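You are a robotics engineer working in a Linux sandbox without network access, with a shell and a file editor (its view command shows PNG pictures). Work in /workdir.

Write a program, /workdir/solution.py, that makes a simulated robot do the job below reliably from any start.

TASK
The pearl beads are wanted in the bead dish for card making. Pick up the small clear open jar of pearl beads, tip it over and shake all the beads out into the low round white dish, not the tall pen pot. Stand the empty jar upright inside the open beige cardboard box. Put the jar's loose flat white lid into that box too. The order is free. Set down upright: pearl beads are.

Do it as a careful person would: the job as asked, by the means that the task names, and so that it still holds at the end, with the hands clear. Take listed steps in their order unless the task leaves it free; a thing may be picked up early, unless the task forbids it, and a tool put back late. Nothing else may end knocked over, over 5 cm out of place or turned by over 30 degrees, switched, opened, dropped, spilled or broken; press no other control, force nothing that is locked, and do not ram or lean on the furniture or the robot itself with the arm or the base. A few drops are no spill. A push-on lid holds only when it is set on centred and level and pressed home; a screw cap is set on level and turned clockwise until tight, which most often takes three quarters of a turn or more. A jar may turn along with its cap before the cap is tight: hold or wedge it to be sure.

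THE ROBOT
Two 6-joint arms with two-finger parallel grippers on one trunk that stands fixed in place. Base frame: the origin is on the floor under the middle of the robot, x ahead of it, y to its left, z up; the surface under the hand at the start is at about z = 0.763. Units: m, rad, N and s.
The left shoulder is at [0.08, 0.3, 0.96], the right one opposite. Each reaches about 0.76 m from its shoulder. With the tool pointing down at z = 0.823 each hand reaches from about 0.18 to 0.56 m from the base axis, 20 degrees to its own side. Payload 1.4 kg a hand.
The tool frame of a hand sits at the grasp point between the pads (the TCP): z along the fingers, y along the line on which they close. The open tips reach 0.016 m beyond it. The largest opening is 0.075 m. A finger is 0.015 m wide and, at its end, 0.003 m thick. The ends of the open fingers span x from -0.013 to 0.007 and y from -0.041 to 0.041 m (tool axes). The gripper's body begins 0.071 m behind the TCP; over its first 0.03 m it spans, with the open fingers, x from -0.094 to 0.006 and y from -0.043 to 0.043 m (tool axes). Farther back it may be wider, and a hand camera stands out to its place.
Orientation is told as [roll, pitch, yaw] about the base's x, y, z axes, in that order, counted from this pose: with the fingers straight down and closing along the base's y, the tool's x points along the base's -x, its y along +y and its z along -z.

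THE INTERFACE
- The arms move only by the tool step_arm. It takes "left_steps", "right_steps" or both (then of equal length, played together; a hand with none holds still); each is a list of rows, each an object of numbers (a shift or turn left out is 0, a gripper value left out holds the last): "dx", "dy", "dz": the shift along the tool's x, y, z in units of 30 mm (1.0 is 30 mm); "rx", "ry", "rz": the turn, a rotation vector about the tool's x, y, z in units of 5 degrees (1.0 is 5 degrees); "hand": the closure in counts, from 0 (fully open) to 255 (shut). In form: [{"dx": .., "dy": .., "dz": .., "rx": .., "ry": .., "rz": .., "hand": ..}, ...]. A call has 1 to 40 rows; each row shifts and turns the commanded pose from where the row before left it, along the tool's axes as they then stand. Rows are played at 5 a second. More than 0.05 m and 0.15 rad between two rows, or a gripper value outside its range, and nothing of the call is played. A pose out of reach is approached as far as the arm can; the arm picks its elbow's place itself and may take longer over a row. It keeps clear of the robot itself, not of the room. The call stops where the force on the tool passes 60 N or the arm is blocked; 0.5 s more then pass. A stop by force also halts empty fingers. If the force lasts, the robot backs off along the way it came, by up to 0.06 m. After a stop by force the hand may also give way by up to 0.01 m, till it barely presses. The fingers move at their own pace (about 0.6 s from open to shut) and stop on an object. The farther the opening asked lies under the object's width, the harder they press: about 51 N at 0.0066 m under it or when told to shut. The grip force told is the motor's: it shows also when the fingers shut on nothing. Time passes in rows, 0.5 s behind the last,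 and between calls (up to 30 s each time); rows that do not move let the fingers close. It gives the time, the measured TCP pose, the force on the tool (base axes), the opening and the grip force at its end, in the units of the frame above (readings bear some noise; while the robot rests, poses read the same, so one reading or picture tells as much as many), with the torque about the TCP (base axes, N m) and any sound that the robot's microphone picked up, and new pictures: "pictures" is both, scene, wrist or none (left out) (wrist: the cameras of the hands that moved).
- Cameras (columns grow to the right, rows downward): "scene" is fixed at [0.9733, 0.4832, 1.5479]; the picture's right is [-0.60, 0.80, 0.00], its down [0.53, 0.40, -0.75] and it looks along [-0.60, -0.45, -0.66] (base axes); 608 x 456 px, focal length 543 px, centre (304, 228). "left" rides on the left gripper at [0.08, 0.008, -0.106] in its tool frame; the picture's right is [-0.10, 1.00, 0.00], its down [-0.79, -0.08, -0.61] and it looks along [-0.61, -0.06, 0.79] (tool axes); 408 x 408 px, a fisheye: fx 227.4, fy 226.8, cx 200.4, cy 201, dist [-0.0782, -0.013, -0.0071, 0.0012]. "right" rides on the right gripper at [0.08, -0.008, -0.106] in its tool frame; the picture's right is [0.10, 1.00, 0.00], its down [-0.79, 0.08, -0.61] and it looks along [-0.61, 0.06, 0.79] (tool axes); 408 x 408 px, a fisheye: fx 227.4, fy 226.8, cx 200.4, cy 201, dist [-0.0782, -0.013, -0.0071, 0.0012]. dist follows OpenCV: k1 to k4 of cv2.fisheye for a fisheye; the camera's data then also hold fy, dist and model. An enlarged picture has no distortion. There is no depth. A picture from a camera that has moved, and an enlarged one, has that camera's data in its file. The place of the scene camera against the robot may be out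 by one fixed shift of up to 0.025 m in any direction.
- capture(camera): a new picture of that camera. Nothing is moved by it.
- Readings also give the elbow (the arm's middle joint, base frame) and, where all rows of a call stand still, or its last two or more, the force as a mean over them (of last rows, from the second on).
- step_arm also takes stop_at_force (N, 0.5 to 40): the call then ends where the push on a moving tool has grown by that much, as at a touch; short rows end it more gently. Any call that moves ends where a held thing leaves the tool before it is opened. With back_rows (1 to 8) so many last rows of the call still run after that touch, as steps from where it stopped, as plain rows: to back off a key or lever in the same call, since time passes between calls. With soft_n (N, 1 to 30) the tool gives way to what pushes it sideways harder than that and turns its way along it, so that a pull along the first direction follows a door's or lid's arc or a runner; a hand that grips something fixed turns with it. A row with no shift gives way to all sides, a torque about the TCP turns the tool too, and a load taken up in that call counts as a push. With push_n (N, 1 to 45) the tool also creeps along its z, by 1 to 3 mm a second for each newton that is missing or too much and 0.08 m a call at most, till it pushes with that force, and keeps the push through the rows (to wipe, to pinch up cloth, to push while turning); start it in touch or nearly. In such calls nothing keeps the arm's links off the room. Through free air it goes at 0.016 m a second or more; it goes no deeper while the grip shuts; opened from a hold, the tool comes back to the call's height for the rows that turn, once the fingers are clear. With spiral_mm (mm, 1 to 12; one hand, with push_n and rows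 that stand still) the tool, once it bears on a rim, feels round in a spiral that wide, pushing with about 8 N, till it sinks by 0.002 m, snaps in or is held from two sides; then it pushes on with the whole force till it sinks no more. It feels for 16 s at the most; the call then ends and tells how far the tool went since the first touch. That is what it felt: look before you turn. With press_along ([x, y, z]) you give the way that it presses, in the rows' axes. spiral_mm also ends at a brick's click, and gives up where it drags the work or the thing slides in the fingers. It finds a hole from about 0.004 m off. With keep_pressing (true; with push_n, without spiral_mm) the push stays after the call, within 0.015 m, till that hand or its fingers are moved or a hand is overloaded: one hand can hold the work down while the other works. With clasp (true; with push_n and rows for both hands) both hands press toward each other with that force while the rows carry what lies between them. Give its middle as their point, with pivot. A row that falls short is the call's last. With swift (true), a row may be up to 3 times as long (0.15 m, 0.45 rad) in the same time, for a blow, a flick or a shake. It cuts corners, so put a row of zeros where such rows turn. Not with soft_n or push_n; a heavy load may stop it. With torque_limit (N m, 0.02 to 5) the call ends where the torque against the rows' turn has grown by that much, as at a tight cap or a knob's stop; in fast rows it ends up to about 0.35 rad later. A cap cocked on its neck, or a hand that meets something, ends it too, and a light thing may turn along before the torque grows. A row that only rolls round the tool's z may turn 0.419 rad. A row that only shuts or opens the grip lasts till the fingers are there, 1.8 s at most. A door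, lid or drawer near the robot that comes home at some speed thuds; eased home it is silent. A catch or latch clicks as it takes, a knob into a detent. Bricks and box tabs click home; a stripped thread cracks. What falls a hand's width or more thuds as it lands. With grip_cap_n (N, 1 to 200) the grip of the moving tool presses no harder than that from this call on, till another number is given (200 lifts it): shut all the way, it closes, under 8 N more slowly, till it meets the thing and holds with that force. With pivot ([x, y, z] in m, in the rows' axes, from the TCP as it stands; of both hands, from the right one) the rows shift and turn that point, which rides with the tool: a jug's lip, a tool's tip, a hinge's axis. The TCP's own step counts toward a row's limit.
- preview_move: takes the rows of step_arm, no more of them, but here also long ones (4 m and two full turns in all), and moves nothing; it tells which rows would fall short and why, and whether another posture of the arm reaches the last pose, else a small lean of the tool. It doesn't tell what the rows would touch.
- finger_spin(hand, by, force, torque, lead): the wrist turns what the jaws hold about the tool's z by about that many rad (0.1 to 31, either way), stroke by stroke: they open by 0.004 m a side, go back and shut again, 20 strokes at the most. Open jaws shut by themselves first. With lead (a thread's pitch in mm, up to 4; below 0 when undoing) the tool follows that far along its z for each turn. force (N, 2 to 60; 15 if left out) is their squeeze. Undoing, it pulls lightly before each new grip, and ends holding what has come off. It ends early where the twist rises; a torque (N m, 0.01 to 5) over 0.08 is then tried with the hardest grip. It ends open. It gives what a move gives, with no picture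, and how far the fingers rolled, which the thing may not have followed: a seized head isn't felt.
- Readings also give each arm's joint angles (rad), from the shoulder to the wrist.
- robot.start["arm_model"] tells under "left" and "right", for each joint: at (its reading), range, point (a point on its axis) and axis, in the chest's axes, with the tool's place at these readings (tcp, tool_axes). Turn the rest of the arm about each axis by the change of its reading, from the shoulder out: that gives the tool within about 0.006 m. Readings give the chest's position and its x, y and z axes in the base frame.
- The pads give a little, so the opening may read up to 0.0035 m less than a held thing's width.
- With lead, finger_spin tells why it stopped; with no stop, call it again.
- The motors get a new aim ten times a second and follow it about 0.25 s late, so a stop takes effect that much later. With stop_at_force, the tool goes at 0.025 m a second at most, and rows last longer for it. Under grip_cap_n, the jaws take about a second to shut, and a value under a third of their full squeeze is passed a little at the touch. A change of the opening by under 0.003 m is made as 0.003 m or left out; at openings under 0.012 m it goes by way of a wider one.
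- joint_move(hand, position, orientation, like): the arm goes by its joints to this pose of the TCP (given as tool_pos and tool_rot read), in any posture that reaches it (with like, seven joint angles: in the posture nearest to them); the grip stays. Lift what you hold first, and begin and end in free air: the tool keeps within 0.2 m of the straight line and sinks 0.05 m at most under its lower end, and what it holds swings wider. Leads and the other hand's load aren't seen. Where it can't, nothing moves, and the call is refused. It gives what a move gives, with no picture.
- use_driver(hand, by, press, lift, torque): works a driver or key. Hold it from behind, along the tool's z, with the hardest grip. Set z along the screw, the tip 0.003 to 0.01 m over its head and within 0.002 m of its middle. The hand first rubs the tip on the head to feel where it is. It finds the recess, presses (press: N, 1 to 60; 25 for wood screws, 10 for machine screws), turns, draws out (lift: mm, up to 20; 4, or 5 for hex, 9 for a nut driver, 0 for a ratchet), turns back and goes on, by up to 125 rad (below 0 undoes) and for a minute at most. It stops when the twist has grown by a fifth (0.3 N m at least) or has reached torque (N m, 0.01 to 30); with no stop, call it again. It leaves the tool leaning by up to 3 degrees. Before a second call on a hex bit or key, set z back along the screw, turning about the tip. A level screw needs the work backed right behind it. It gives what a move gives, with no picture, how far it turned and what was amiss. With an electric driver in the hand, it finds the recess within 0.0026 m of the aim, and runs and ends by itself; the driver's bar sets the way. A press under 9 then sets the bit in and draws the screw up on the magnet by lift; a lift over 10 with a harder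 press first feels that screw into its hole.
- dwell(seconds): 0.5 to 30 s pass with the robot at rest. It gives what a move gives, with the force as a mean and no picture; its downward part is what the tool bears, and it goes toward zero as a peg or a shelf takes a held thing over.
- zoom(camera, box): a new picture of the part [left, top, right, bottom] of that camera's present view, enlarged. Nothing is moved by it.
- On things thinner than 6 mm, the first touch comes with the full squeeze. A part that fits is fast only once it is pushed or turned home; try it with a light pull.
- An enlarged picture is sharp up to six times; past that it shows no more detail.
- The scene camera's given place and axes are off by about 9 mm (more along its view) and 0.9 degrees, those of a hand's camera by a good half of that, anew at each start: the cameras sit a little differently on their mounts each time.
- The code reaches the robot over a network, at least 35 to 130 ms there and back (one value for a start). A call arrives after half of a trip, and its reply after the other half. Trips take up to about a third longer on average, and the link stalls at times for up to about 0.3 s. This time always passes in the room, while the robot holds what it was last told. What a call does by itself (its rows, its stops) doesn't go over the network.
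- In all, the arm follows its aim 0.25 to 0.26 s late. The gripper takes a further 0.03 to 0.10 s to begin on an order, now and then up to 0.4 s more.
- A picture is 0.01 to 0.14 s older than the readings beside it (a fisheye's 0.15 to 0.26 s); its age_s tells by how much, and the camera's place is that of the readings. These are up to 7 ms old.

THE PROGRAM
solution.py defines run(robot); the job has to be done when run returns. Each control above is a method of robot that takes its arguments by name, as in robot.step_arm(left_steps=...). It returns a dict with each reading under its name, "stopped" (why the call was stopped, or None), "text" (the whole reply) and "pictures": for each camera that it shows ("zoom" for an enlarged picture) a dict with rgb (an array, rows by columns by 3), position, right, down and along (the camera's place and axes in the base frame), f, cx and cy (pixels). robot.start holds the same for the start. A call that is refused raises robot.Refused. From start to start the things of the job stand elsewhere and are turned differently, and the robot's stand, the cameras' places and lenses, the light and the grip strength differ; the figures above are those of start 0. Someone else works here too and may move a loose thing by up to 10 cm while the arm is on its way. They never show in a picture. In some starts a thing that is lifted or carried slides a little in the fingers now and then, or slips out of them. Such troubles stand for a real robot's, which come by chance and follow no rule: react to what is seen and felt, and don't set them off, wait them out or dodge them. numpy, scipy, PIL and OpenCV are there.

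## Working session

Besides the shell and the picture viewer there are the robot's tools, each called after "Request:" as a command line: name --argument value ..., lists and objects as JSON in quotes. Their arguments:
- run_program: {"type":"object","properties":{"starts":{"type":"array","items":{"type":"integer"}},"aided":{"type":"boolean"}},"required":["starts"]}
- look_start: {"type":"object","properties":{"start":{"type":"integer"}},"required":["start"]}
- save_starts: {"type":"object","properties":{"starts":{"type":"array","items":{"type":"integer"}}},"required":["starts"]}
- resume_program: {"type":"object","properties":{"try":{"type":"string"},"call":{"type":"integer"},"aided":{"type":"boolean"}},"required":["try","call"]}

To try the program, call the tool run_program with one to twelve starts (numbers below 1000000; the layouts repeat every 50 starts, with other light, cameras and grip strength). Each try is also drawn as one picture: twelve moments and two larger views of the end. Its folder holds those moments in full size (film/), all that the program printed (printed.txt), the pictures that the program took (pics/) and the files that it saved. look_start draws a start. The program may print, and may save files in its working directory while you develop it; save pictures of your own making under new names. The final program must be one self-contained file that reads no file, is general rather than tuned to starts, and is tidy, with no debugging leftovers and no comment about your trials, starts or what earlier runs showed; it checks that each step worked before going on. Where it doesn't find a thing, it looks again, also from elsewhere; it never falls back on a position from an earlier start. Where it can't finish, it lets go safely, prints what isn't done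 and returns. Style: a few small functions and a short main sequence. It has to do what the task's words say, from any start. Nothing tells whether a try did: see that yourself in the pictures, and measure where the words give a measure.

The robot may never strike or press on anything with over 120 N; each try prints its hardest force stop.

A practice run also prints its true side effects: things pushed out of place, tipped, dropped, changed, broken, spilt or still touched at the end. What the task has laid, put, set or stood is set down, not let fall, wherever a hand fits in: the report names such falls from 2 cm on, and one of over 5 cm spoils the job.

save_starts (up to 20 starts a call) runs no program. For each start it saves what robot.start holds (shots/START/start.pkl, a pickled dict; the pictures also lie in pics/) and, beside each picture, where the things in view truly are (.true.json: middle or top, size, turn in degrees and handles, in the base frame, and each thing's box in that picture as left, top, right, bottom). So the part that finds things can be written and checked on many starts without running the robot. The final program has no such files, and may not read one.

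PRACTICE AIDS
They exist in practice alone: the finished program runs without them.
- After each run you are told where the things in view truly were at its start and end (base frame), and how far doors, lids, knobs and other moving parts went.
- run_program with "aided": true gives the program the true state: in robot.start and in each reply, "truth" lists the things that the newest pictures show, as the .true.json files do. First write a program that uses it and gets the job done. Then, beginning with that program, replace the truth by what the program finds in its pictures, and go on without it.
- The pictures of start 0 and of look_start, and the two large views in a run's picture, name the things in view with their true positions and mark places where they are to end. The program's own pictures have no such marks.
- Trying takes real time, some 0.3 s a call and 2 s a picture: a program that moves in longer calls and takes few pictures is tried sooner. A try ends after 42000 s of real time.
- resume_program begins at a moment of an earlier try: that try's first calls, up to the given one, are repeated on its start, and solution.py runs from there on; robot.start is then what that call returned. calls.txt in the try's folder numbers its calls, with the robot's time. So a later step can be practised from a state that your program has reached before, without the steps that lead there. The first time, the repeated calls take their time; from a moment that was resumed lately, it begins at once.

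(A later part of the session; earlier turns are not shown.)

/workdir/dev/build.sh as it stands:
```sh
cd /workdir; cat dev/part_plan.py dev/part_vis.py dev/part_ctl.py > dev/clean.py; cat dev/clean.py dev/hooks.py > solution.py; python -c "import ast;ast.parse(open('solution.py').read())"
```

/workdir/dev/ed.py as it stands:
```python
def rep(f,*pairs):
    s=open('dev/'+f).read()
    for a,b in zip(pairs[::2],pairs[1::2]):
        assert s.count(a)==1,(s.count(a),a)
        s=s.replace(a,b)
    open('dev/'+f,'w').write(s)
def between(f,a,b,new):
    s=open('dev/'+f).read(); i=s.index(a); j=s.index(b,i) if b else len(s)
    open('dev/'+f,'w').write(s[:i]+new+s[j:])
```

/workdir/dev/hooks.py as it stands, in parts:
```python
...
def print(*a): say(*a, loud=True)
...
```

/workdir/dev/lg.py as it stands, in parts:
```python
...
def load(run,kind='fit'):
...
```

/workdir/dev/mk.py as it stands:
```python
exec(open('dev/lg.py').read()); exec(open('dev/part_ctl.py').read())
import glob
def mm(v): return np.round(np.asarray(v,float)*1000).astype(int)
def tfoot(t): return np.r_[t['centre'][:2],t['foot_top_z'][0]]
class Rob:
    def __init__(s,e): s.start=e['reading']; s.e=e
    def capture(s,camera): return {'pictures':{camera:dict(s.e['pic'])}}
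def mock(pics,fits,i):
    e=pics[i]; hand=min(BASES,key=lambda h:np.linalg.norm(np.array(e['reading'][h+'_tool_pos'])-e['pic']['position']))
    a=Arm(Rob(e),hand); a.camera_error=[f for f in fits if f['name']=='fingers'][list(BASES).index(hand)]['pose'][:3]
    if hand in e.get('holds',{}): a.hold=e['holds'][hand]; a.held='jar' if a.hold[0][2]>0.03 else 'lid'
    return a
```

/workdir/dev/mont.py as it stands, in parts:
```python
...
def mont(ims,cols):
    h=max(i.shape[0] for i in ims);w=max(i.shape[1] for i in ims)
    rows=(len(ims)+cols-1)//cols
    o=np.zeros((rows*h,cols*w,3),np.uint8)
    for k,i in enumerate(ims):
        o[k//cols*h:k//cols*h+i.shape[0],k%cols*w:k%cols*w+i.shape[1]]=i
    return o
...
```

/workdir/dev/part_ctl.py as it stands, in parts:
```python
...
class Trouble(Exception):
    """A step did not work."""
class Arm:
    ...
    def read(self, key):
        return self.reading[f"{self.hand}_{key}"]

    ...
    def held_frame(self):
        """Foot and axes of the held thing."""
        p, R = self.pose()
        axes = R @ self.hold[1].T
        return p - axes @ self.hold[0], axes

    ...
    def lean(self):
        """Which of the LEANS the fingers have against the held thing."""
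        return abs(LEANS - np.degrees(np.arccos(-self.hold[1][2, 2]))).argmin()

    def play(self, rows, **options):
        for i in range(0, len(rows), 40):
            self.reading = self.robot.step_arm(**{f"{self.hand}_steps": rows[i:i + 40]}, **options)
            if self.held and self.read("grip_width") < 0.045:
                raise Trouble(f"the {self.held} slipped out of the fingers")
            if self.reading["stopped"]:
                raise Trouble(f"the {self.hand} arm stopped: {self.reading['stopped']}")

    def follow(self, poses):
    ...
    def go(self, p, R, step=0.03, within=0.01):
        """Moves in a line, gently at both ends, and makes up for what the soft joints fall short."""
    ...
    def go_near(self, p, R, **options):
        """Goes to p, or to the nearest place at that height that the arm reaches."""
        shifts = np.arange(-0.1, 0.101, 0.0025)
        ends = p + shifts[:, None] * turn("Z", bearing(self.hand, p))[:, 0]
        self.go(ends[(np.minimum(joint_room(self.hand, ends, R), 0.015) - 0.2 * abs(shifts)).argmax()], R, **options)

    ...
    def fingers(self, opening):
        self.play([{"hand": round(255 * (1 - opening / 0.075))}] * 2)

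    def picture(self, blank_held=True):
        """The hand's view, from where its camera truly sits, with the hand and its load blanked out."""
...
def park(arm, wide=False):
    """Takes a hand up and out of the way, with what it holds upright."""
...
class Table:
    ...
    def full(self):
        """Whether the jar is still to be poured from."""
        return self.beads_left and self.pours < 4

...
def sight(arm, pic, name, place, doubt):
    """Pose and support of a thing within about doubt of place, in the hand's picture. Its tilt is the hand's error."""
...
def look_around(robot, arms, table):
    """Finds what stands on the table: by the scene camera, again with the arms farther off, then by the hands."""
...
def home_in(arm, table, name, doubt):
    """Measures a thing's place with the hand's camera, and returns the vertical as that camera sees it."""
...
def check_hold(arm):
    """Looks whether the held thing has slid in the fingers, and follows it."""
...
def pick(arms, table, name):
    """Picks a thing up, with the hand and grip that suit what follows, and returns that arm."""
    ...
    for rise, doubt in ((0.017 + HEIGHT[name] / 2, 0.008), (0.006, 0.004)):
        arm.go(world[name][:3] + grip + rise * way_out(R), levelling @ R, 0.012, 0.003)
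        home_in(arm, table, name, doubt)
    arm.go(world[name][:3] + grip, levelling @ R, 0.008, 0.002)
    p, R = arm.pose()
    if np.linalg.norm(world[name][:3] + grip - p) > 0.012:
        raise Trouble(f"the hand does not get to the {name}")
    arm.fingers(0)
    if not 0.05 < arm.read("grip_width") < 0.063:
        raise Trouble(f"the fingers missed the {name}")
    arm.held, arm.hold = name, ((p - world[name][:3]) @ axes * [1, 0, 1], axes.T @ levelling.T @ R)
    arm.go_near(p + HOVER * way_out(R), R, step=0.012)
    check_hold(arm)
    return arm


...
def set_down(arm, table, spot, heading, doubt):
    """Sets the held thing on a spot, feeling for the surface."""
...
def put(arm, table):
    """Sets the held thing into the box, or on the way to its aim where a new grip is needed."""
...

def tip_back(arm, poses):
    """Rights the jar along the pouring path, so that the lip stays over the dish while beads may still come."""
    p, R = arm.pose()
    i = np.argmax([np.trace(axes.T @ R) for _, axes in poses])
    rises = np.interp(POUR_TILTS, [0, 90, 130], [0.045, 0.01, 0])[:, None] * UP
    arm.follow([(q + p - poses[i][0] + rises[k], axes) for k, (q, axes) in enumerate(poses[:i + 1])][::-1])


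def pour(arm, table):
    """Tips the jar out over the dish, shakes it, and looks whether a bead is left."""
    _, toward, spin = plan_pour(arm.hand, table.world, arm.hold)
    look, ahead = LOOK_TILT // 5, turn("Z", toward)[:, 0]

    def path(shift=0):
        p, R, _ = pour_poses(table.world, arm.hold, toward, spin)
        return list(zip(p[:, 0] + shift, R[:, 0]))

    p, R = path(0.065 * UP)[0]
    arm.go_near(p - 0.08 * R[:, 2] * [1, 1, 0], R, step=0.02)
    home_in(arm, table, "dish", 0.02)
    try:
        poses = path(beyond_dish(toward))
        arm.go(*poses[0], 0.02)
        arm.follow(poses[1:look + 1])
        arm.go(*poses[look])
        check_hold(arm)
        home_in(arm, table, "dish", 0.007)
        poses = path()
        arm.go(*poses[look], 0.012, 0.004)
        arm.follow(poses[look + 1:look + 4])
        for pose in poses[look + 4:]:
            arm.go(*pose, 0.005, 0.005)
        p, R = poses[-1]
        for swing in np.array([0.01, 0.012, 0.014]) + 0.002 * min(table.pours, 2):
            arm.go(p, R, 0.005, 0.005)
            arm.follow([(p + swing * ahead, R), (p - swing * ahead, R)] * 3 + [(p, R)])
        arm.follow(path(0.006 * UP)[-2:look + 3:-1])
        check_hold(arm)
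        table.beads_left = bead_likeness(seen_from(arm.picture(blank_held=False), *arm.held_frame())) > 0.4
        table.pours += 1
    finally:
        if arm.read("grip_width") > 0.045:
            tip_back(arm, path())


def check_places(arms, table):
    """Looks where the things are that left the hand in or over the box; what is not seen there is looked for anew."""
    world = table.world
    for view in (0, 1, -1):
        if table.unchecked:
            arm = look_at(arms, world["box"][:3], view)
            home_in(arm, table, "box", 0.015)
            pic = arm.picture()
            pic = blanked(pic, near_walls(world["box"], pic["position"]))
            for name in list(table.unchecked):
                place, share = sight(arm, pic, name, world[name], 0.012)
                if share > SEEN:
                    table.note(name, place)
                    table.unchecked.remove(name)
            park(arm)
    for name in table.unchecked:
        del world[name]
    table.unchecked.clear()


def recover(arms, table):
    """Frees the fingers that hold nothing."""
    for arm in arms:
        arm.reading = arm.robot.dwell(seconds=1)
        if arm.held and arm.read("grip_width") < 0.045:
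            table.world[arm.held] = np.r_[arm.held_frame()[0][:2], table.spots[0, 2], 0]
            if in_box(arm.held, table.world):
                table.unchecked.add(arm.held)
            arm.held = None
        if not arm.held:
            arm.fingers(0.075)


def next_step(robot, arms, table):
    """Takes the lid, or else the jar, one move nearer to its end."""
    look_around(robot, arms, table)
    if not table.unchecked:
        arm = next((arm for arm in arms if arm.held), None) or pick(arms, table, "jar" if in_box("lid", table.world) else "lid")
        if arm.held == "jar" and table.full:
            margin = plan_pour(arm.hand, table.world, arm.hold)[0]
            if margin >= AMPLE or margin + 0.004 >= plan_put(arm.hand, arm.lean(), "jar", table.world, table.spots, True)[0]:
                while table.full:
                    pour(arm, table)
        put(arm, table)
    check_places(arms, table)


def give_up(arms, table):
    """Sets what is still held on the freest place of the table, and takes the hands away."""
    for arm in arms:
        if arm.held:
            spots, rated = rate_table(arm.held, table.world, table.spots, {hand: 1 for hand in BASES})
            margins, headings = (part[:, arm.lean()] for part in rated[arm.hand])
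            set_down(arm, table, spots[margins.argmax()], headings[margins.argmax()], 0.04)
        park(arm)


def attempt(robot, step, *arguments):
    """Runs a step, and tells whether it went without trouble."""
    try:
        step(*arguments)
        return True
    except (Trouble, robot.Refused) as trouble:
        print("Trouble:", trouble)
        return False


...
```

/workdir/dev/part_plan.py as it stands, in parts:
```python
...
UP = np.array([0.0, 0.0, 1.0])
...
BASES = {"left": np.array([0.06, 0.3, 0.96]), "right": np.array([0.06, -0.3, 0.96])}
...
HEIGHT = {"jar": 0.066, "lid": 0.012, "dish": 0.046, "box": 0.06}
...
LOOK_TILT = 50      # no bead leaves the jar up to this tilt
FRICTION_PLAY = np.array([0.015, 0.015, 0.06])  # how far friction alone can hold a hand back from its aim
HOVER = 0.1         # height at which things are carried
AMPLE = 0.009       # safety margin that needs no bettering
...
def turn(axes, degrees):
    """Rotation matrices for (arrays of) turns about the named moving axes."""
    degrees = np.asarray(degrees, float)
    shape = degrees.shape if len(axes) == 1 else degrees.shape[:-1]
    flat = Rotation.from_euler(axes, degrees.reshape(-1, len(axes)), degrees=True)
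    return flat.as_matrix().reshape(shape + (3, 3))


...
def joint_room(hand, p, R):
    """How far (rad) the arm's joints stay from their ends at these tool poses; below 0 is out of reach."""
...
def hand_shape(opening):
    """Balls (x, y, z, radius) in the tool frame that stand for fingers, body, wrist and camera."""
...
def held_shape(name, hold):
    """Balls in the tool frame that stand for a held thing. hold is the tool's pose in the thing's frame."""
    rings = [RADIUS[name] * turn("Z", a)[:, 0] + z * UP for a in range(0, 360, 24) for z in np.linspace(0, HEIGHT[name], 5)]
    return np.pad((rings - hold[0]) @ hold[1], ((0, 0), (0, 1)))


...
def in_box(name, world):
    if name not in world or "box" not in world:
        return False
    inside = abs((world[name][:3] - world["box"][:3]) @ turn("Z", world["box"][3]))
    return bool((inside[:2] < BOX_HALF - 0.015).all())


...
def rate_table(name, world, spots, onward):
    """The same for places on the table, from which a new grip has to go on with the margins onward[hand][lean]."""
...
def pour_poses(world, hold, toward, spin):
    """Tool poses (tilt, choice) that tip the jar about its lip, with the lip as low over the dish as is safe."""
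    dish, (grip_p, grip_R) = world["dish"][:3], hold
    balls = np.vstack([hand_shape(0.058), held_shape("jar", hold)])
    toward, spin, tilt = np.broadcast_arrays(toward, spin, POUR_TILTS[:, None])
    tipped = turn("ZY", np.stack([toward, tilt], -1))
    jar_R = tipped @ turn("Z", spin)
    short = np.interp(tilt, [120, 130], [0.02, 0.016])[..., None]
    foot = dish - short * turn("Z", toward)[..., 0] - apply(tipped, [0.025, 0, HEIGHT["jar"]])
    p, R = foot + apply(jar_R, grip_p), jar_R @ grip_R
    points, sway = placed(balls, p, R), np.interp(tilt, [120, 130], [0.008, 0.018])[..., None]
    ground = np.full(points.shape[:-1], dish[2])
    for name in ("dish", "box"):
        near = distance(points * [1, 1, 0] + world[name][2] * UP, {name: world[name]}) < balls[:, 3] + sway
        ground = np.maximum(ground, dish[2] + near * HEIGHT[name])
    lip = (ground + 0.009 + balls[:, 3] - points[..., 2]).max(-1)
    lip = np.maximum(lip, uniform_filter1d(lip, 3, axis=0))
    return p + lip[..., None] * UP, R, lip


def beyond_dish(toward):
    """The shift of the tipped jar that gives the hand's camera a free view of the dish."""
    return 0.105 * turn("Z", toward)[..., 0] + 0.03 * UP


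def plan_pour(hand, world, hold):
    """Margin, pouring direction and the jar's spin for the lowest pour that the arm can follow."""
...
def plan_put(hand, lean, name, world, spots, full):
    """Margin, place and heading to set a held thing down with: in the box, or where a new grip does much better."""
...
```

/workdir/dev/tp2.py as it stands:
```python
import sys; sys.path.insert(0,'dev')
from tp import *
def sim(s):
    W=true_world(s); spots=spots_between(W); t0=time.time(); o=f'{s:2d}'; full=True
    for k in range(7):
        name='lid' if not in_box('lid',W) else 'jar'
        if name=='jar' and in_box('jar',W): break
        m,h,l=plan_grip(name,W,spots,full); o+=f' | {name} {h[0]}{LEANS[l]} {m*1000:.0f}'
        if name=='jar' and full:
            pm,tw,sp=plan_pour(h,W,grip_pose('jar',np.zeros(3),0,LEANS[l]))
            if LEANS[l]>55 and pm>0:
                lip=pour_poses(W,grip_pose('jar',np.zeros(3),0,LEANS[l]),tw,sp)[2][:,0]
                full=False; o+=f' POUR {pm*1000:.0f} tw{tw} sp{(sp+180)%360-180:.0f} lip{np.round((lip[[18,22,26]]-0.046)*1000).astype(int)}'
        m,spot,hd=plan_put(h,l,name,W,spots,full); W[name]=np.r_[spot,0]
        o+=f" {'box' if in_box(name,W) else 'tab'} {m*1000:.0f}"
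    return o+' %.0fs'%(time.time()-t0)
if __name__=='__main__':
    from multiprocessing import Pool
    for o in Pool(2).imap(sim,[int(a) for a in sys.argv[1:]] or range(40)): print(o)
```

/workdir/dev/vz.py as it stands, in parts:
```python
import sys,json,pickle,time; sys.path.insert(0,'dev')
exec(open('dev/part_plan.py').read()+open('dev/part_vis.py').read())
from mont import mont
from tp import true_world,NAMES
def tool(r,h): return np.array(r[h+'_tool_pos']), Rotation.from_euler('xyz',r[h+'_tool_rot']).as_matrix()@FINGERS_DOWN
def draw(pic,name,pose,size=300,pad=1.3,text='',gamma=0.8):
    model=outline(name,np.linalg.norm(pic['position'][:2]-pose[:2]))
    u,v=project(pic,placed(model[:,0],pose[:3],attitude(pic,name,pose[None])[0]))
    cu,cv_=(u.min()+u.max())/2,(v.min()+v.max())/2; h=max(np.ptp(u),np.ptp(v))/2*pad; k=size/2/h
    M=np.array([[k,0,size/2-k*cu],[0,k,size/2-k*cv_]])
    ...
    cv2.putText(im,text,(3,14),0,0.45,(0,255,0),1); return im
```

```bash
cd /workdir && cat dev/lg.py dev/tp.py; ls runs/017_start8; cat runs/017_start4/detail.txt | cut -c1-150 | head -120
```

```text
exec(open('dev/vz.py').read())
np.set_printoptions(precision=3, suppress=True, linewidth=200)
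def load(run,kind='fit'):
    L=pickle.load(open(run+'/log.pkl','rb')); pics={}; fits=[]
    for e in L:
        e['run']=run.split('/')[-1]
        if e['kind']=='pic': e['pic']['rgb']=cv2.imdecode(e['pic']['rgb'],1); pics[e['id']]=e
        elif e['kind']==kind:
            if 'cam' in e:
                rgb=pics[e['id']]['pic']['rgb']; e['pic']={**e['cam'],'rgb':rgb}
                if e.get('free') is not None: e['pic']['free']=np.float32(np.unpackbits(e['free'])[:rgb[...,0].size].reshape(rgb.shape[:2]))
            fits.append(e)
    return pics,fits
import sys,json,time; sys.path.insert(0,'dev')
from part_plan import *
NAMES={'pearl beads jar':'jar','bead dish':'dish','jar lid':'lid','card box':'box'}
def true_world(s):
    W={}
    for c in ['scene','left','right']:
        for t in json.load(open(f'shots/{s}/pics/000_{c}.true.json'))['things']:
            if 'centre' in t and t['name'] in NAMES: W[NAMES[t['name']]]=np.array([*t['centre'][:2],t['foot_top_z'][0],t['yaw']])
    return W
if __name__=='__main__':
  for s in range(40):
    W=true_world(s); t0=time.time(); o=f'{s:2d} lid:'
    spots,rb=rate_box('lid',W); best=None
    for h in BASES:
        m,_=rate_grips(h,'lid',[W['lid']],W); c=np.minimum(m,rb[h][0])-2e-5*LEANS; i,j=np.unravel_index(c.argmax(),c.shape)
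        o+=f' {h[0]} {c.max()*1000:4.0f}@{LEANS[j]:2d} (pick {m.max()*1000:3.0f} put {rb[h][0].max()*1000:3.0f})'
        if best is None or rb[h][0].max()>best[0]: best=(rb[h][0].max(),spots[rb[h][0].max(1).argmax()])
    W['lid']=np.array([*best[1],0]); o+=' | jar'
    spots,rb=rate_box('jar',W)
    for h in BASES:
        m,_=rate_grips(h,'jar',[W['jar']],W)
        hold=grip_pose('jar',np.zeros(3),0,57); pm,tw,sp=plan_pour(h,W,hold)
        o+=f' {h[0]} pick {np.round(m[0,-4:]*1000).astype(int)} pour {pm*1000:3.0f} {tw:3d} {(sp+180)%360-180:4.0f} put57 {rb[h][0][:,-2].max()*1000:3.0f} put {rb[h][0].max()*1000:3.0f}'
    print(o,'%.1fs'%(time.time()-t0))
calls.txt
detail.txt
film
film.png
log.pkl
pics
printed.txt
solution.py
  #1 calibrate<run<<module> fingers 0.81 d=[4, -6, -1] [0. 0. 0.] 
  #2 calibrate<run<<module> fingers 0.80 d=[8, -1, -8] [0. 0. 0.] 
  #8 close_up<survey<look_around box 0.78 d=[6, 9, 7] [46.7  0.   0. ] off [-11, -4, 23]
  #9 close_up<survey<look_around dish 0.73 d=[8, 9, 11] [0. 0. 0.] off [-14, -8, 17]
  #10 close_up<survey<look_around jar 0.81 d=[-5, -8, -7] [0. 0. 0.] off [-16, -11, 16]
  #11 close_up<survey<look_around lid 0.76 d=[15, 17, 18] [0. 0. 0.] off [-9, -4, 23]
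  #11 plan_grip ['lid'] 20 right 4
  #14 sight<home_in<pick lid 0.90 d=[23, 34, 4] [ 0.   2.2 -1. ] off [-1, 13, 8]
! #14 Trouble: the lid stands elsewhere
  #16 t=22.8 fingers left 0.075 w=0.075 F=[-0.2, -1.0, -1.1]
  #18 t=25.4 fingers right 0.075 w=0.075 F=[-1.7, -2.7, -0.8]
  #22 close_up<survey<look_around dish 0.73 d=[8, 9, 12] [0. 0. 0.] off [-14, -8, 17]
  #23 close_up<survey<look_around jar 0.80 d=[-3, -6, -4] [0. 0. 0.] off [-16, -11, 16]
  #24 close_up<survey<look_around lid 0.77 d=[14, 16, 17] [0. 0. 0.] off [-10, -4, 22]
  #24 plan_grip ['lid'] 19 right 3
  #27 sight<home_in<pick lid 0.90 d=[3, 4, 0] [ 0.   2.8 -1.1] off [-1, 12, 5]
  #30 sight<home_in<pick lid 0.80 d=[2, 3, 2] [ 0.   1.8 -1.4] off [-1, 9, 6]
  #33 sight<home_in<pick lid 0.82 d=[2, 2, -1] [ 0.   2.5 -1.5] off [0, 9, 5]
  #37 t=52.3 fingers right 0 w=0.0579 F=[0.4, -0.3, 0.8]
  #40 check_hold<pick<next_step lid 0.60 d=[2, 0, 0] [ 0.  -0.5 -3.3] 
  #40 check_hold<pick<next_step lid 0.67 d=[-3, -1, 8] [  0.   -0.3 -10.4] 
  #40   hold lid bel-true [-1, 7, 6] tilt bel 1 true 0
  #40 plan_put ['right', 'lid'] 19 [ 0.479 -0.269  0.761] 28.20629432676495
  #42 check_hold<put<next_step lid 0.59 d=[2, -1, 0] [ 0.  -0.9 -3.3] 
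  #42 check_hold<put<next_step lid 0.59 d=[2, -1, 0] [ 0.  -0.7 -3.7] 
  #42   hold lid bel-true [3, -1, 1] tilt bel 1 true 1
  #43 sight<home_in<put box 0.69 d=[9, -1, -2] [48.5  0.2 -2.5] off [7, -2, 2]
  #43 plan_put ['right', 'lid'] 20 [ 0.482 -0.269  0.758] 28.139690139947085
  #51 lower lid dz -17 vs expected 1 True F [-0.5, 0.0, 6.0] true over table 4 tilt 0
  #52 t=76.0 fingers right 0.069 w=0.0689 F=[-0.5, 0.1, 0.8]
  #55 t=81.8 fingers right 0.075 w=0.0748 F=[1.4, 0.5, -1.6]
  #58 sight<home_in<check_places box 0.76 d=[2, 4, -3] [48.4  0.1 -0.1] off [2, 2, -1]
  #59 sight<check_places<next_step lid 0.82 d=[2, -2, -3] [ 0.   0.9 -6.3] off [6, 3, -6]
  #64 close_up<survey<look_around dish 0.73 d=[8, 9, 12] [0. 0. 0.] off [-14, -8, 17]
  #65 close_up<survey<look_around jar 0.81 d=[-3, -6, -4] [0. 0. 0.] off [-16, -11, 16]
  #65 plan_grip ['jar'] 16 left 8
  #68 sight<home_in<pick jar 0.72 d=[0, -7, -2] [0.  2.3 0.6] off [4, 1, -4]
  #71 sight<home_in<pick jar 0.61 d=[0, 4, 1] [ 0.   1.8 -0.7] off [5, -1, -2]
  #73 sight<home_in<pick jar 0.56 d=[1, 2, 1] [ 0.   2.3 -0.3] off [5, -2, -1]
  #75 t=110.1 fingers left 0 w=0.0563 F=[-2.2, 1.9, 2.0]
  #78 check_hold<pick<next_step jar 0.53 d=[-2, -1, -1] [ 0.  -0.1  1. ] 
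  #78 check_hold<pick<next_step jar 0.53 d=[-2, -1, -1] [ 0.  -0.1  1.1] 
  #78   hold jar bel-true [6, -5, 2] tilt bel 2 true 1
  #78 POUR left 0 (np.float64(0.021188318371344644), np.float64(-109.00380335679802), np.int64(15))
  #78 [reach] go<go_near<pour left -0.08 end -0.08
  #79 [text] left hand out of reach, approached as far as the arm can: row 24 (row 24: joint 4, 6 at its end (1 is at the shoulder); short by 0.006 m 
  #79 [reach] go<go_near<pour left -0.08 end -0.08
  #80 [text] left hand out of reach, approached as far as the arm can: row 1 (row 1: joint 4, 6 at its end (1 is at the shoulder); short by 0.007 m an
  #80 [reach] go<go_near<pour left -0.08 end -0.08
  #81 [text] left hand out of reach, approached as far as the arm can: row 1 (row 1: joint 4, 6 at its end (1 is at the shoulder); short by 0.007 m an
  #82 [unmet] go_near [9, -38, 12] F [-0.7, 0.1, -0.2]
  #83 sight<home_in<pour dish 0.83 d=[-15, -3, -6] [0.  3.  0.7] off [-9, -2, -7]
  #83   => pour dish 0.83 d [-13, -13, -2] off [-7, -11, -3]
  #87 check_hold<pour<next_step jar 0.51 d=[-1, 0, 0] [0.  0.1 0.1] 
  #87 check_hold<pour<next_step jar 0.51 d=[-2, 0, 0] [ 0.  -0.   0.4] 
  #87   hold jar bel-true [3, -5, 0] tilt bel 50 true 49
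  #88 sight<home_in<pour dish 0.65 d=[10, 14, 9] [0.  3.9 1.8] off [3, 4, 6]
  #88   => pour dish 0.65 d [14, 6, 5] off [6, -5, 2]
  #112 check_hold<pour<next_step jar 0.52 d=[0, 1, 0] [ 0.   0.3 -1.1] 
  #112 check_hold<pour<next_step jar 0.51 d=[0, 1, 0] [ 0.   0.4 -1.1] 
  #112   hold jar bel-true [3, -2, 1] tilt bel 70 true 69
  #113 bead likeness 0.2
  #114 LIPS [(98, -20, 4, 14), (113, -21, 2, 15), (129, -17, 0, 36)]
  #114 plan_put ['left', 'jar'] 9 [ 0.42  -0.245  0.759] -44.55116543217116
  #116 check_hold<put<next_step jar 0.51 d=[-2, 0, 0] [0.  0.4 0.8] 
  #116 check_hold<put<next_step jar 0.51 d=[-2, 0, 0] [0.  0.5 1. ] 
  #116   hold jar bel-true [6, -4, 5] tilt bel 1 true 2
  #117 sight<home_in<put box 0.66 d=[4, 21, -1] [47.4  1.4 -0.7] off [7, 4, 1]
  #117 plan_put ['left', 'jar'] 11 [ 0.422 -0.227  0.759] -43.508339648648644
  #122 lower jar dz -12 vs expected 7 True F [-3.5, 2.4, 3.0] true over table 3 tilt 2
  #123 t=187.3 fingers left 0.069 w=0.0693 F=[1.1, -0.4, 1.1]
  #126 t=194.3 fingers left 0.075 w=0.075 F=[-0.4, -0.4, -0.5]
  #129 sight<home_in<check_places box 0.71 d=[-3, 2, -4] [48.5  0.2 -0.6] off [2, 3, -2]
  #130 sight<check_places<next_step jar 0.78 d=[-1, 6, -6] [ 0.  -0.4  0.8] off [0, 2, -4]
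```

```bash
cd /workdir && cat > dev/q11.py <<'E'
exec(open('dev/mk.py').read())
rng=np.random.default_rng(1); ims=[]
for run in sorted(glob.glob('runs/017_*')):
    pics,fits=load(run)
    ids=sorted({f['id'] for f in fits if f['name']=='dish' and 'pour' in f['by']})
    for i in ids:
        a=mock(pics,fits,i)
        if not a.held: continue
        tilt=np.degrees(np.arccos(a.held_frame()[1][2,2]))
        if tilt<35: continue
        pic=a.picture(); g=[f for f in fits if f['id']==i and f['name']=='dish'][0]['guess']
        ref,s0=sight(a,pic,'dish',g,0.007); o=[]
        for k in range(5):
            ang=rng.uniform(0,6.3); d=np.r_[0.025*np.cos(ang),0.025*np.sin(ang),rng.uniform(-.008,.008),0,0,0]
            p,s=sight(a,pic,'dish',np.r_[ref[:3],0,0,0]+d,0.02); o.append(f'{mm((p-ref)[:3])} {s:.2f}')
        print(run[5:],i,round(s0,2),*o)
        ims.append(np.uint8(pic['rgb'][...,::-1]*(0.6+0.4*pic['free'][...,None])))
cv2.imwrite('dev/out/s.png',mont([cv2.resize(i,None,fx=.75,fy=.75) for i in ims],5))
E
python dev/q11.py; python - <<'E'
import json,numpy as np
rows=[]
for s in range(40):
    T={}
    for c in ['scene','left','right']:
        for t in json.load(open(f'/workdir/shots/{s}/pics/000_{c}.true.json'))['things']:
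            if 'centre' in t: T[t['name']]=t
    d=np.array(T['bead dish']['centre'][:2])
    if s<2: print({k:(v['centre'],v.get('size')) for k,v in T.items()})
    rows.append([(k,round(float(np.linalg.norm(np.array(v['centre'][:2])-d)),2)) for k,v in T.items() if k not in('bead dish','pearl beads jar','jar lid','card box')])
print([min(r,key=lambda x:x[1]) if r else None for r in rows])
E
```

```text
017_start4 88 0.65 [0 0 0] 0.65 [0 0 0] 0.65 [0 0 0] 0.65 [0 0 0] 0.65 [0 0 0] 0.65
017_start6 79 0.63 [0 0 0] 0.63 [0 0 0] 0.63 [0 0 0] 0.63 [0 0 0] 0.63 [0 0 0] 0.63
017_start76 74 0.64 [0 0 0] 0.64 [0 0 0] 0.64 [0 0 0] 0.64 [0 0 0] 0.64 [0 0 0] 0.64
017_start8 81 0.66 [0 0 0] 0.66 [0 0 0] 0.66 [0 0 0] 0.66 [0 0 0] 0.66 [0 0 0] 0.66
017_start8 116 0.63 [0 0 0] 0.63 [-1  2 -8] 0.62 [0 0 0] 0.63 [0 0 0] 0.63 [0 0 0] 0.63
017_start80 74 0.6 [0 0 0] 0.60 [0 0 0] 0.60 [0 0 0] 0.60 [0 0 0] 0.60 [0 0 0] 0.60
017_start80 107 0.59 [0 0 0] 0.59 [0 0 0] 0.59 [0 0 0] 0.59 [0 0 0] 0.59 [0 0 0] 0.59
017_start89 115 0.68 [ 2 -6 -2] 0.69 [ 2 -6 -2] 0.69 [ 2 -6 -2] 0.69 [0 0 0] 0.68 [0 0 0] 0.68
017_start9 90 0.56 [0 0 0] 0.56 [0 0 0] 0.56 [0 0 0] 0.56 [0 0 0] 0.56 [0 0 0] 0.56
{'pearl beads jar': ([0.635, 0.046, 0.796], [0.058, 0.058, 0.066]), 'bead dish': ([0.475, 0.37, 0.786], [0.09, 0.088, 0.046]), 'jar lid': ([0.43, 0.111, 0.769], [0.059, 0.059, 0.012]), 'card box': ([0.521, -0.268, 0.793], [0.15, 0.215, 0.06]), 'cover of the winter card': ([0.711, 0.302, 0.766], None), 'paper sheet': ([0.636, 0.579, 0.765], None), 'craft mat': ([0.762, 0.324, 0.764], [0.457, 0.305, 0.003]), 'gift tag': ([0.754, 0.459, 0.775], [0.09, 0.106, 0.01]), 'press cover plate': ([0.791, -0.365, 0.805], None), 'press bed': ([0.793, -0.363, 0.797], None)}
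{'pearl beads jar': ([0.505, -0.037, 0.785], [0.058, 0.058, 0.066]), 'bead dish': ([0.56, 0.281, 0.775], [0.09, 0.088, 0.046]), 'jar lid': ([0.487, 0.051, 0.758], [0.059, 0.059, 0.012]), 'card box': ([0.485, -0.298, 0.782], [0.15, 0.215, 0.06]), 'paper sheet': ([0.738, 0.496, 0.754], None), 'cover of the winter card': ([0.785, 0.213, 0.755], None), 'press cover plate': ([0.798, -0.458, 0.794], None), 'press bed': ([0.801, -0.457, 0.786], None)}
[('cover of the winter card', 0.25), ('cover of the winter card', 0.24), ('cover of the winter card', 0.27), ('cover of the winter card', 0.29), ('cover of the winter card', 0.2), ('cover of the winter card', 0.31), ('cover of the winter card', 0.32), ('cover of the winter card', 0.39), ('cover of the winter card', 0.29), ('cover of the winter card', 0.24), ('cover of the winter card', 0.36), ('cover of the winter card', 0.28), ('cover of the winter card', 0.23), ('cover of the winter card', 0.28), ('cover of the winter card', 0.27), ('cover of the winter card', 0.31), ('cover of the winter card', 0.32), ('cover of the winter card', 0.3), ('cover of the winter card', 0.35), ('cover of the winter card', 0.34), ('cover of the winter card', 0.39), ('cover of the winter card', 0.38), ('cover of the winter card', 0.31), ('cover of the winter card', 0.28), ('cover of the winter card', 0.18), ('paper sheet', 0.39), ('cover of the winter card', 0.25), ('cover of the winter card', 0.32), ('cover of the winter card', 0.2), ('cover of the winter card', 0.34), ('cover of the winter card', 0.2), ('cover of the winter card', 0.38), ('cover of the winter card', 0.19), ('cover of the winter card', 0.35), ('cover of the winter card', 0.31), ('cover of the winter card', 0.35), ('cover of the winter card', 0.32), ('cover of the winter card', 0.21),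 ('cover of the winter card', 0.17), ('cover of the winter card', 0.2)]
```

View /workdir/dev/out/s.png

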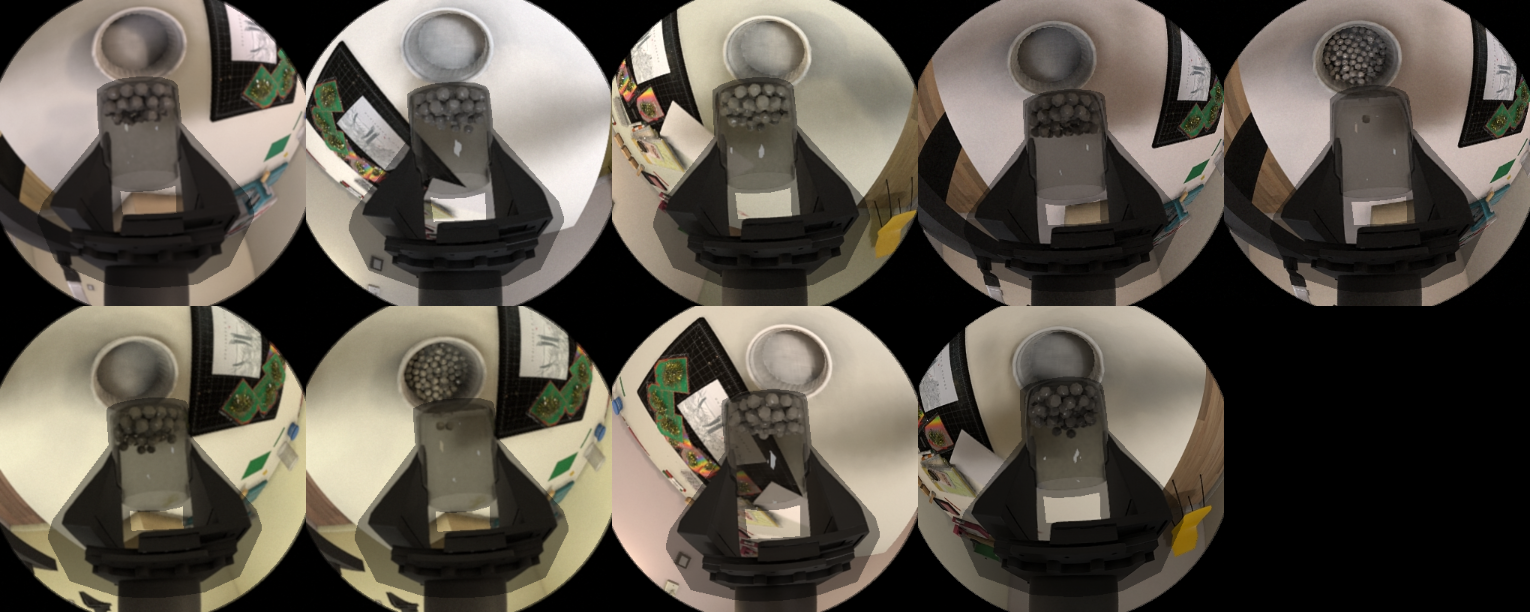

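```bash
cd /workdir && cat > dev/tmp.py <<'E'
exec(open('dev/ed.py').read())
rep('part_plan.py',
'''    balls = np.vstack([hand_shape(0.058), held_shape("jar", hold)])
''','''    jar = held_shape("jar", hold)
    balls = np.vstack([jar, hand_shape(0.058)])
''',
'''    ground = np.full(points.shape[:-1], dish[2])
''','''    ground = dish[2] + HEIGHT["dish"] * (np.arange(len(balls)) < len(jar))
''',
'''    lip = (ground + 0.009 + balls[:, 3] - points[..., 2]).max(-1)
''','''    lip = (ground + balls[:, 3] - points[..., 2]).max(-1) + np.interp(tilt, [0, LOOK_TILT, 80], [0.035, 0.02, 0.009])
''',
'''0.105 * turn("Z", toward)[..., 0] + 0.03 * UP''','''0.11 * turn("Z", toward)[..., 0] + 0.01 * UP''',
'''HOVER = 0.1 ''','''FIRM, EMPTY = 0.053, 0.045  # a grip narrower than these has only the jar's neck, or nothing
HOVER = 0.1 ''')
rep('part_ctl.py',
'''            self.reading = self.robot.step_arm(**{f"{self.hand}_steps": rows[i:i + 40]}, **options)
            if self.held and self.read("grip_width") < 0.045:
                raise Trouble(f"the {self.held} slipped out of the fingers")
''','''            least = FIRM if self.read("grip_width") > FIRM else EMPTY
            self.reading = self.robot.step_arm(**{f"{self.hand}_steps": rows[i:i + 40]}, **options)
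            if self.held and self.read("grip_width") <= least:
                raise Trouble(f"the {self.held} slipped")
''',
'''if not 0.05 < arm.read("grip_width") < 0.063:''','''if not FIRM < arm.read("grip_width") < 0.063:''',
'''[0, 90, 130], [0.045, 0.01, 0]''','''[0, 90, 130], [0.02, 0.01, 0]''',
'''    p, R = path(0.065 * UP)[0]
    arm.go_near(p - 0.08 * R[:, 2] * [1, 1, 0], R, step=0.02)
    home_in(arm, table, "dish", 0.02)
    try:
        poses = path(beyond_dish(toward))
        arm.go(*poses[0], 0.02)
        arm.follow(poses[1:look + 1])
        arm.go(*poses[look])
        check_hold(arm)
        home_in(arm, table, "dish", 0.007)
        poses = path()
''','''    poses = path(beyond_dish(toward))
    arm.go(*poses[0], 0.02)
    try:
        arm.follow(poses[1:look + 1])
        check_hold(arm)
        for doubt in (0.02, 0.007):
            arm.go(*path(beyond_dish(toward))[look], 0.012)
            home_in(arm, table, "dish", doubt)
        poses = path()
        if min(joint_room(arm.hand, *pose) for pose in poses[look:]) < 0:
            raise Trouble("the arm can't follow this pour")
''',
'''        if arm.read("grip_width") > 0.045:
            tip_back''','''        if arm.read("grip_width") > EMPTY:
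            tip_back''',
'''def check_places(''','''def can_pour(arm, table):
    """Whether the present grip serves for pouring about as well as a new one would."""
    margin = plan_pour(arm.hand, table.world, arm.hold)[0]
    return margin >= AMPLE or margin + 0.004 >= plan_put(arm.hand, arm.lean(), "jar", table.world, table.spots, True)[0]


def check_places(''',
'''def tip_back(''','''def put_aside(arm, table):
    """Sets the held thing on the nearest free place of the table, however it hangs in the fingers."""
    below = np.r_[arm.held_frame()[0][:2], table.spots[0, 2]]
    spots = np.vstack([table.spots, table.world[arm.held][:3]])
    margins, headings = rate_table(arm.held, table.world, spots, {hand: 1 for hand in BASES})[1][arm.hand]
    i = (np.minimum(margins[:, arm.lean()], 0.015) - 0.04 * np.linalg.norm(spots - below, axis=1)).argmax()
    set_down(arm, table, spots[i], headings[i, arm.lean()], 0.045)


def tip_back(''')
between('part_ctl.py','def recover(','def attempt(','''def recover(arms, table):
    """Opens the fingers that hold nothing, and sets down what is no longer held firmly."""
    for arm in arms:
        arm.reading = arm.robot.dwell(seconds=0.5)
        if arm.held and arm.read("grip_width") <= EMPTY:
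            table.world[arm.held] = np.r_[arm.held_frame()[0][:2], table.spots[0, 2], 0]
            if in_box(arm.held, table.world):
                table.unchecked.add(arm.held)
            arm.held = None
        if not arm.held:
            arm.fingers(0.075)
        elif arm.read("grip_width") <= FIRM:
            put_aside(arm, table)


def next_step(robot, arms, table):
    """Takes the lid, or else the jar, one move nearer to its end."""
    look_around(robot, arms, table)
    if not table.unchecked:
        arm = next((arm for arm in arms if arm.held), None) or pick(arms, table, "jar" if in_box("lid", table.world) else "lid")
        while arm.held == "jar" and table.full and can_pour(arm, table):
            pour(arm, table)
        put(arm, table)
    check_places(arms, table)


def give_up(arms, table):
    """Sets down what is still held, and takes the hands away."""
    for arm in arms:
        if arm.held:
            put_aside(arm, table)
        park(arm)


''')
E
python dev/tmp.py && bash dev/build.sh && time python dev/tp2.py 0 1 3 4 8 9 18 20 27 30 33 34 36 39
```

```text
 0 | lid r26 20 box 21 | jar l57 16 POUR 22 tw99.57422788509183 sp-10 lip[14 12 38] box 11 4s
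 1 | lid r40 16 box 16 | jar l57 16 POUR 21 tw89.82380744947467 sp-20 lip[15 14 42] tab 16 | jar r26 15 box 16 6s
 3 | lid r26 18 box 18 | jar l57 16 POUR 22 tw99.33141052529378 sp-10 lip[14 12 38] box 13 4s
 4 | lid r26 19 box 19 | jar l57 16 POUR 21 tw69.6126121265554 sp-20 lip[15 14 42] box 11 4s
 8 | lid r33 19 box 20 | jar l57 16 POUR 22 tw-100.26830579801023 sp10 lip[14 12 38] tab 18 | jar r18 18 box 18 5s
 9 | lid r46 11 box 12 | jar l57 16 POUR 22 tw-78.35104320152833 sp10 lip[14 12 38] tab 16 | jar r33 15 box 16 4s
18 | lid r26 18 box 19 | jar l57 16 POUR 21 tw86.3076375752365 sp-15 lip[15 13 40] tab 18 | jar r10 18 box 18 5s
20 | lid r26 19 box 20 | jar r57 16 POUR 18 tw-22.153516342385096 sp30 lip[17 20 59] box 13 4s
27 | lid r26 18 box 19 | jar r57 6 tab 18 | jar l57 16 POUR 22 tw80.31764899835184 sp-10 lip[14 12 38] tab 18 | jar r18 18 box 18 10s
30 | lid r33 18 box 18 | jar l57 16 POUR 19 tw77.3000270406881 sp-25 lip[16 17 44] tab 18 | jar r26 18 box 18 4s
33 | lid r26 20 box 20 | jar l57 12 POUR 21 tw79.82828783461292 sp-15 lip[15 13 40] box 12 4s
34 | lid r26 20 box 20 | jar r57 16 POUR 21 tw124.00538320808349 sp-20 lip[15 14 42] box 14 4s
36 | lid r26 19 box 20 | jar l62 3 POUR 23 tw-89.1250163489018 sp10 lip[14 12 21] box 5 6s
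39 | lid r26 20 box 20 | jar r52 17 tab 18 | jar l57 16 POUR 19 tw73.39051738740478 sp-25 lip[16 17 44] tab 18 | jar r0 20 box 20 11s
real	0m41.629s
user	1m4.741s
sys	0m10.080s
```

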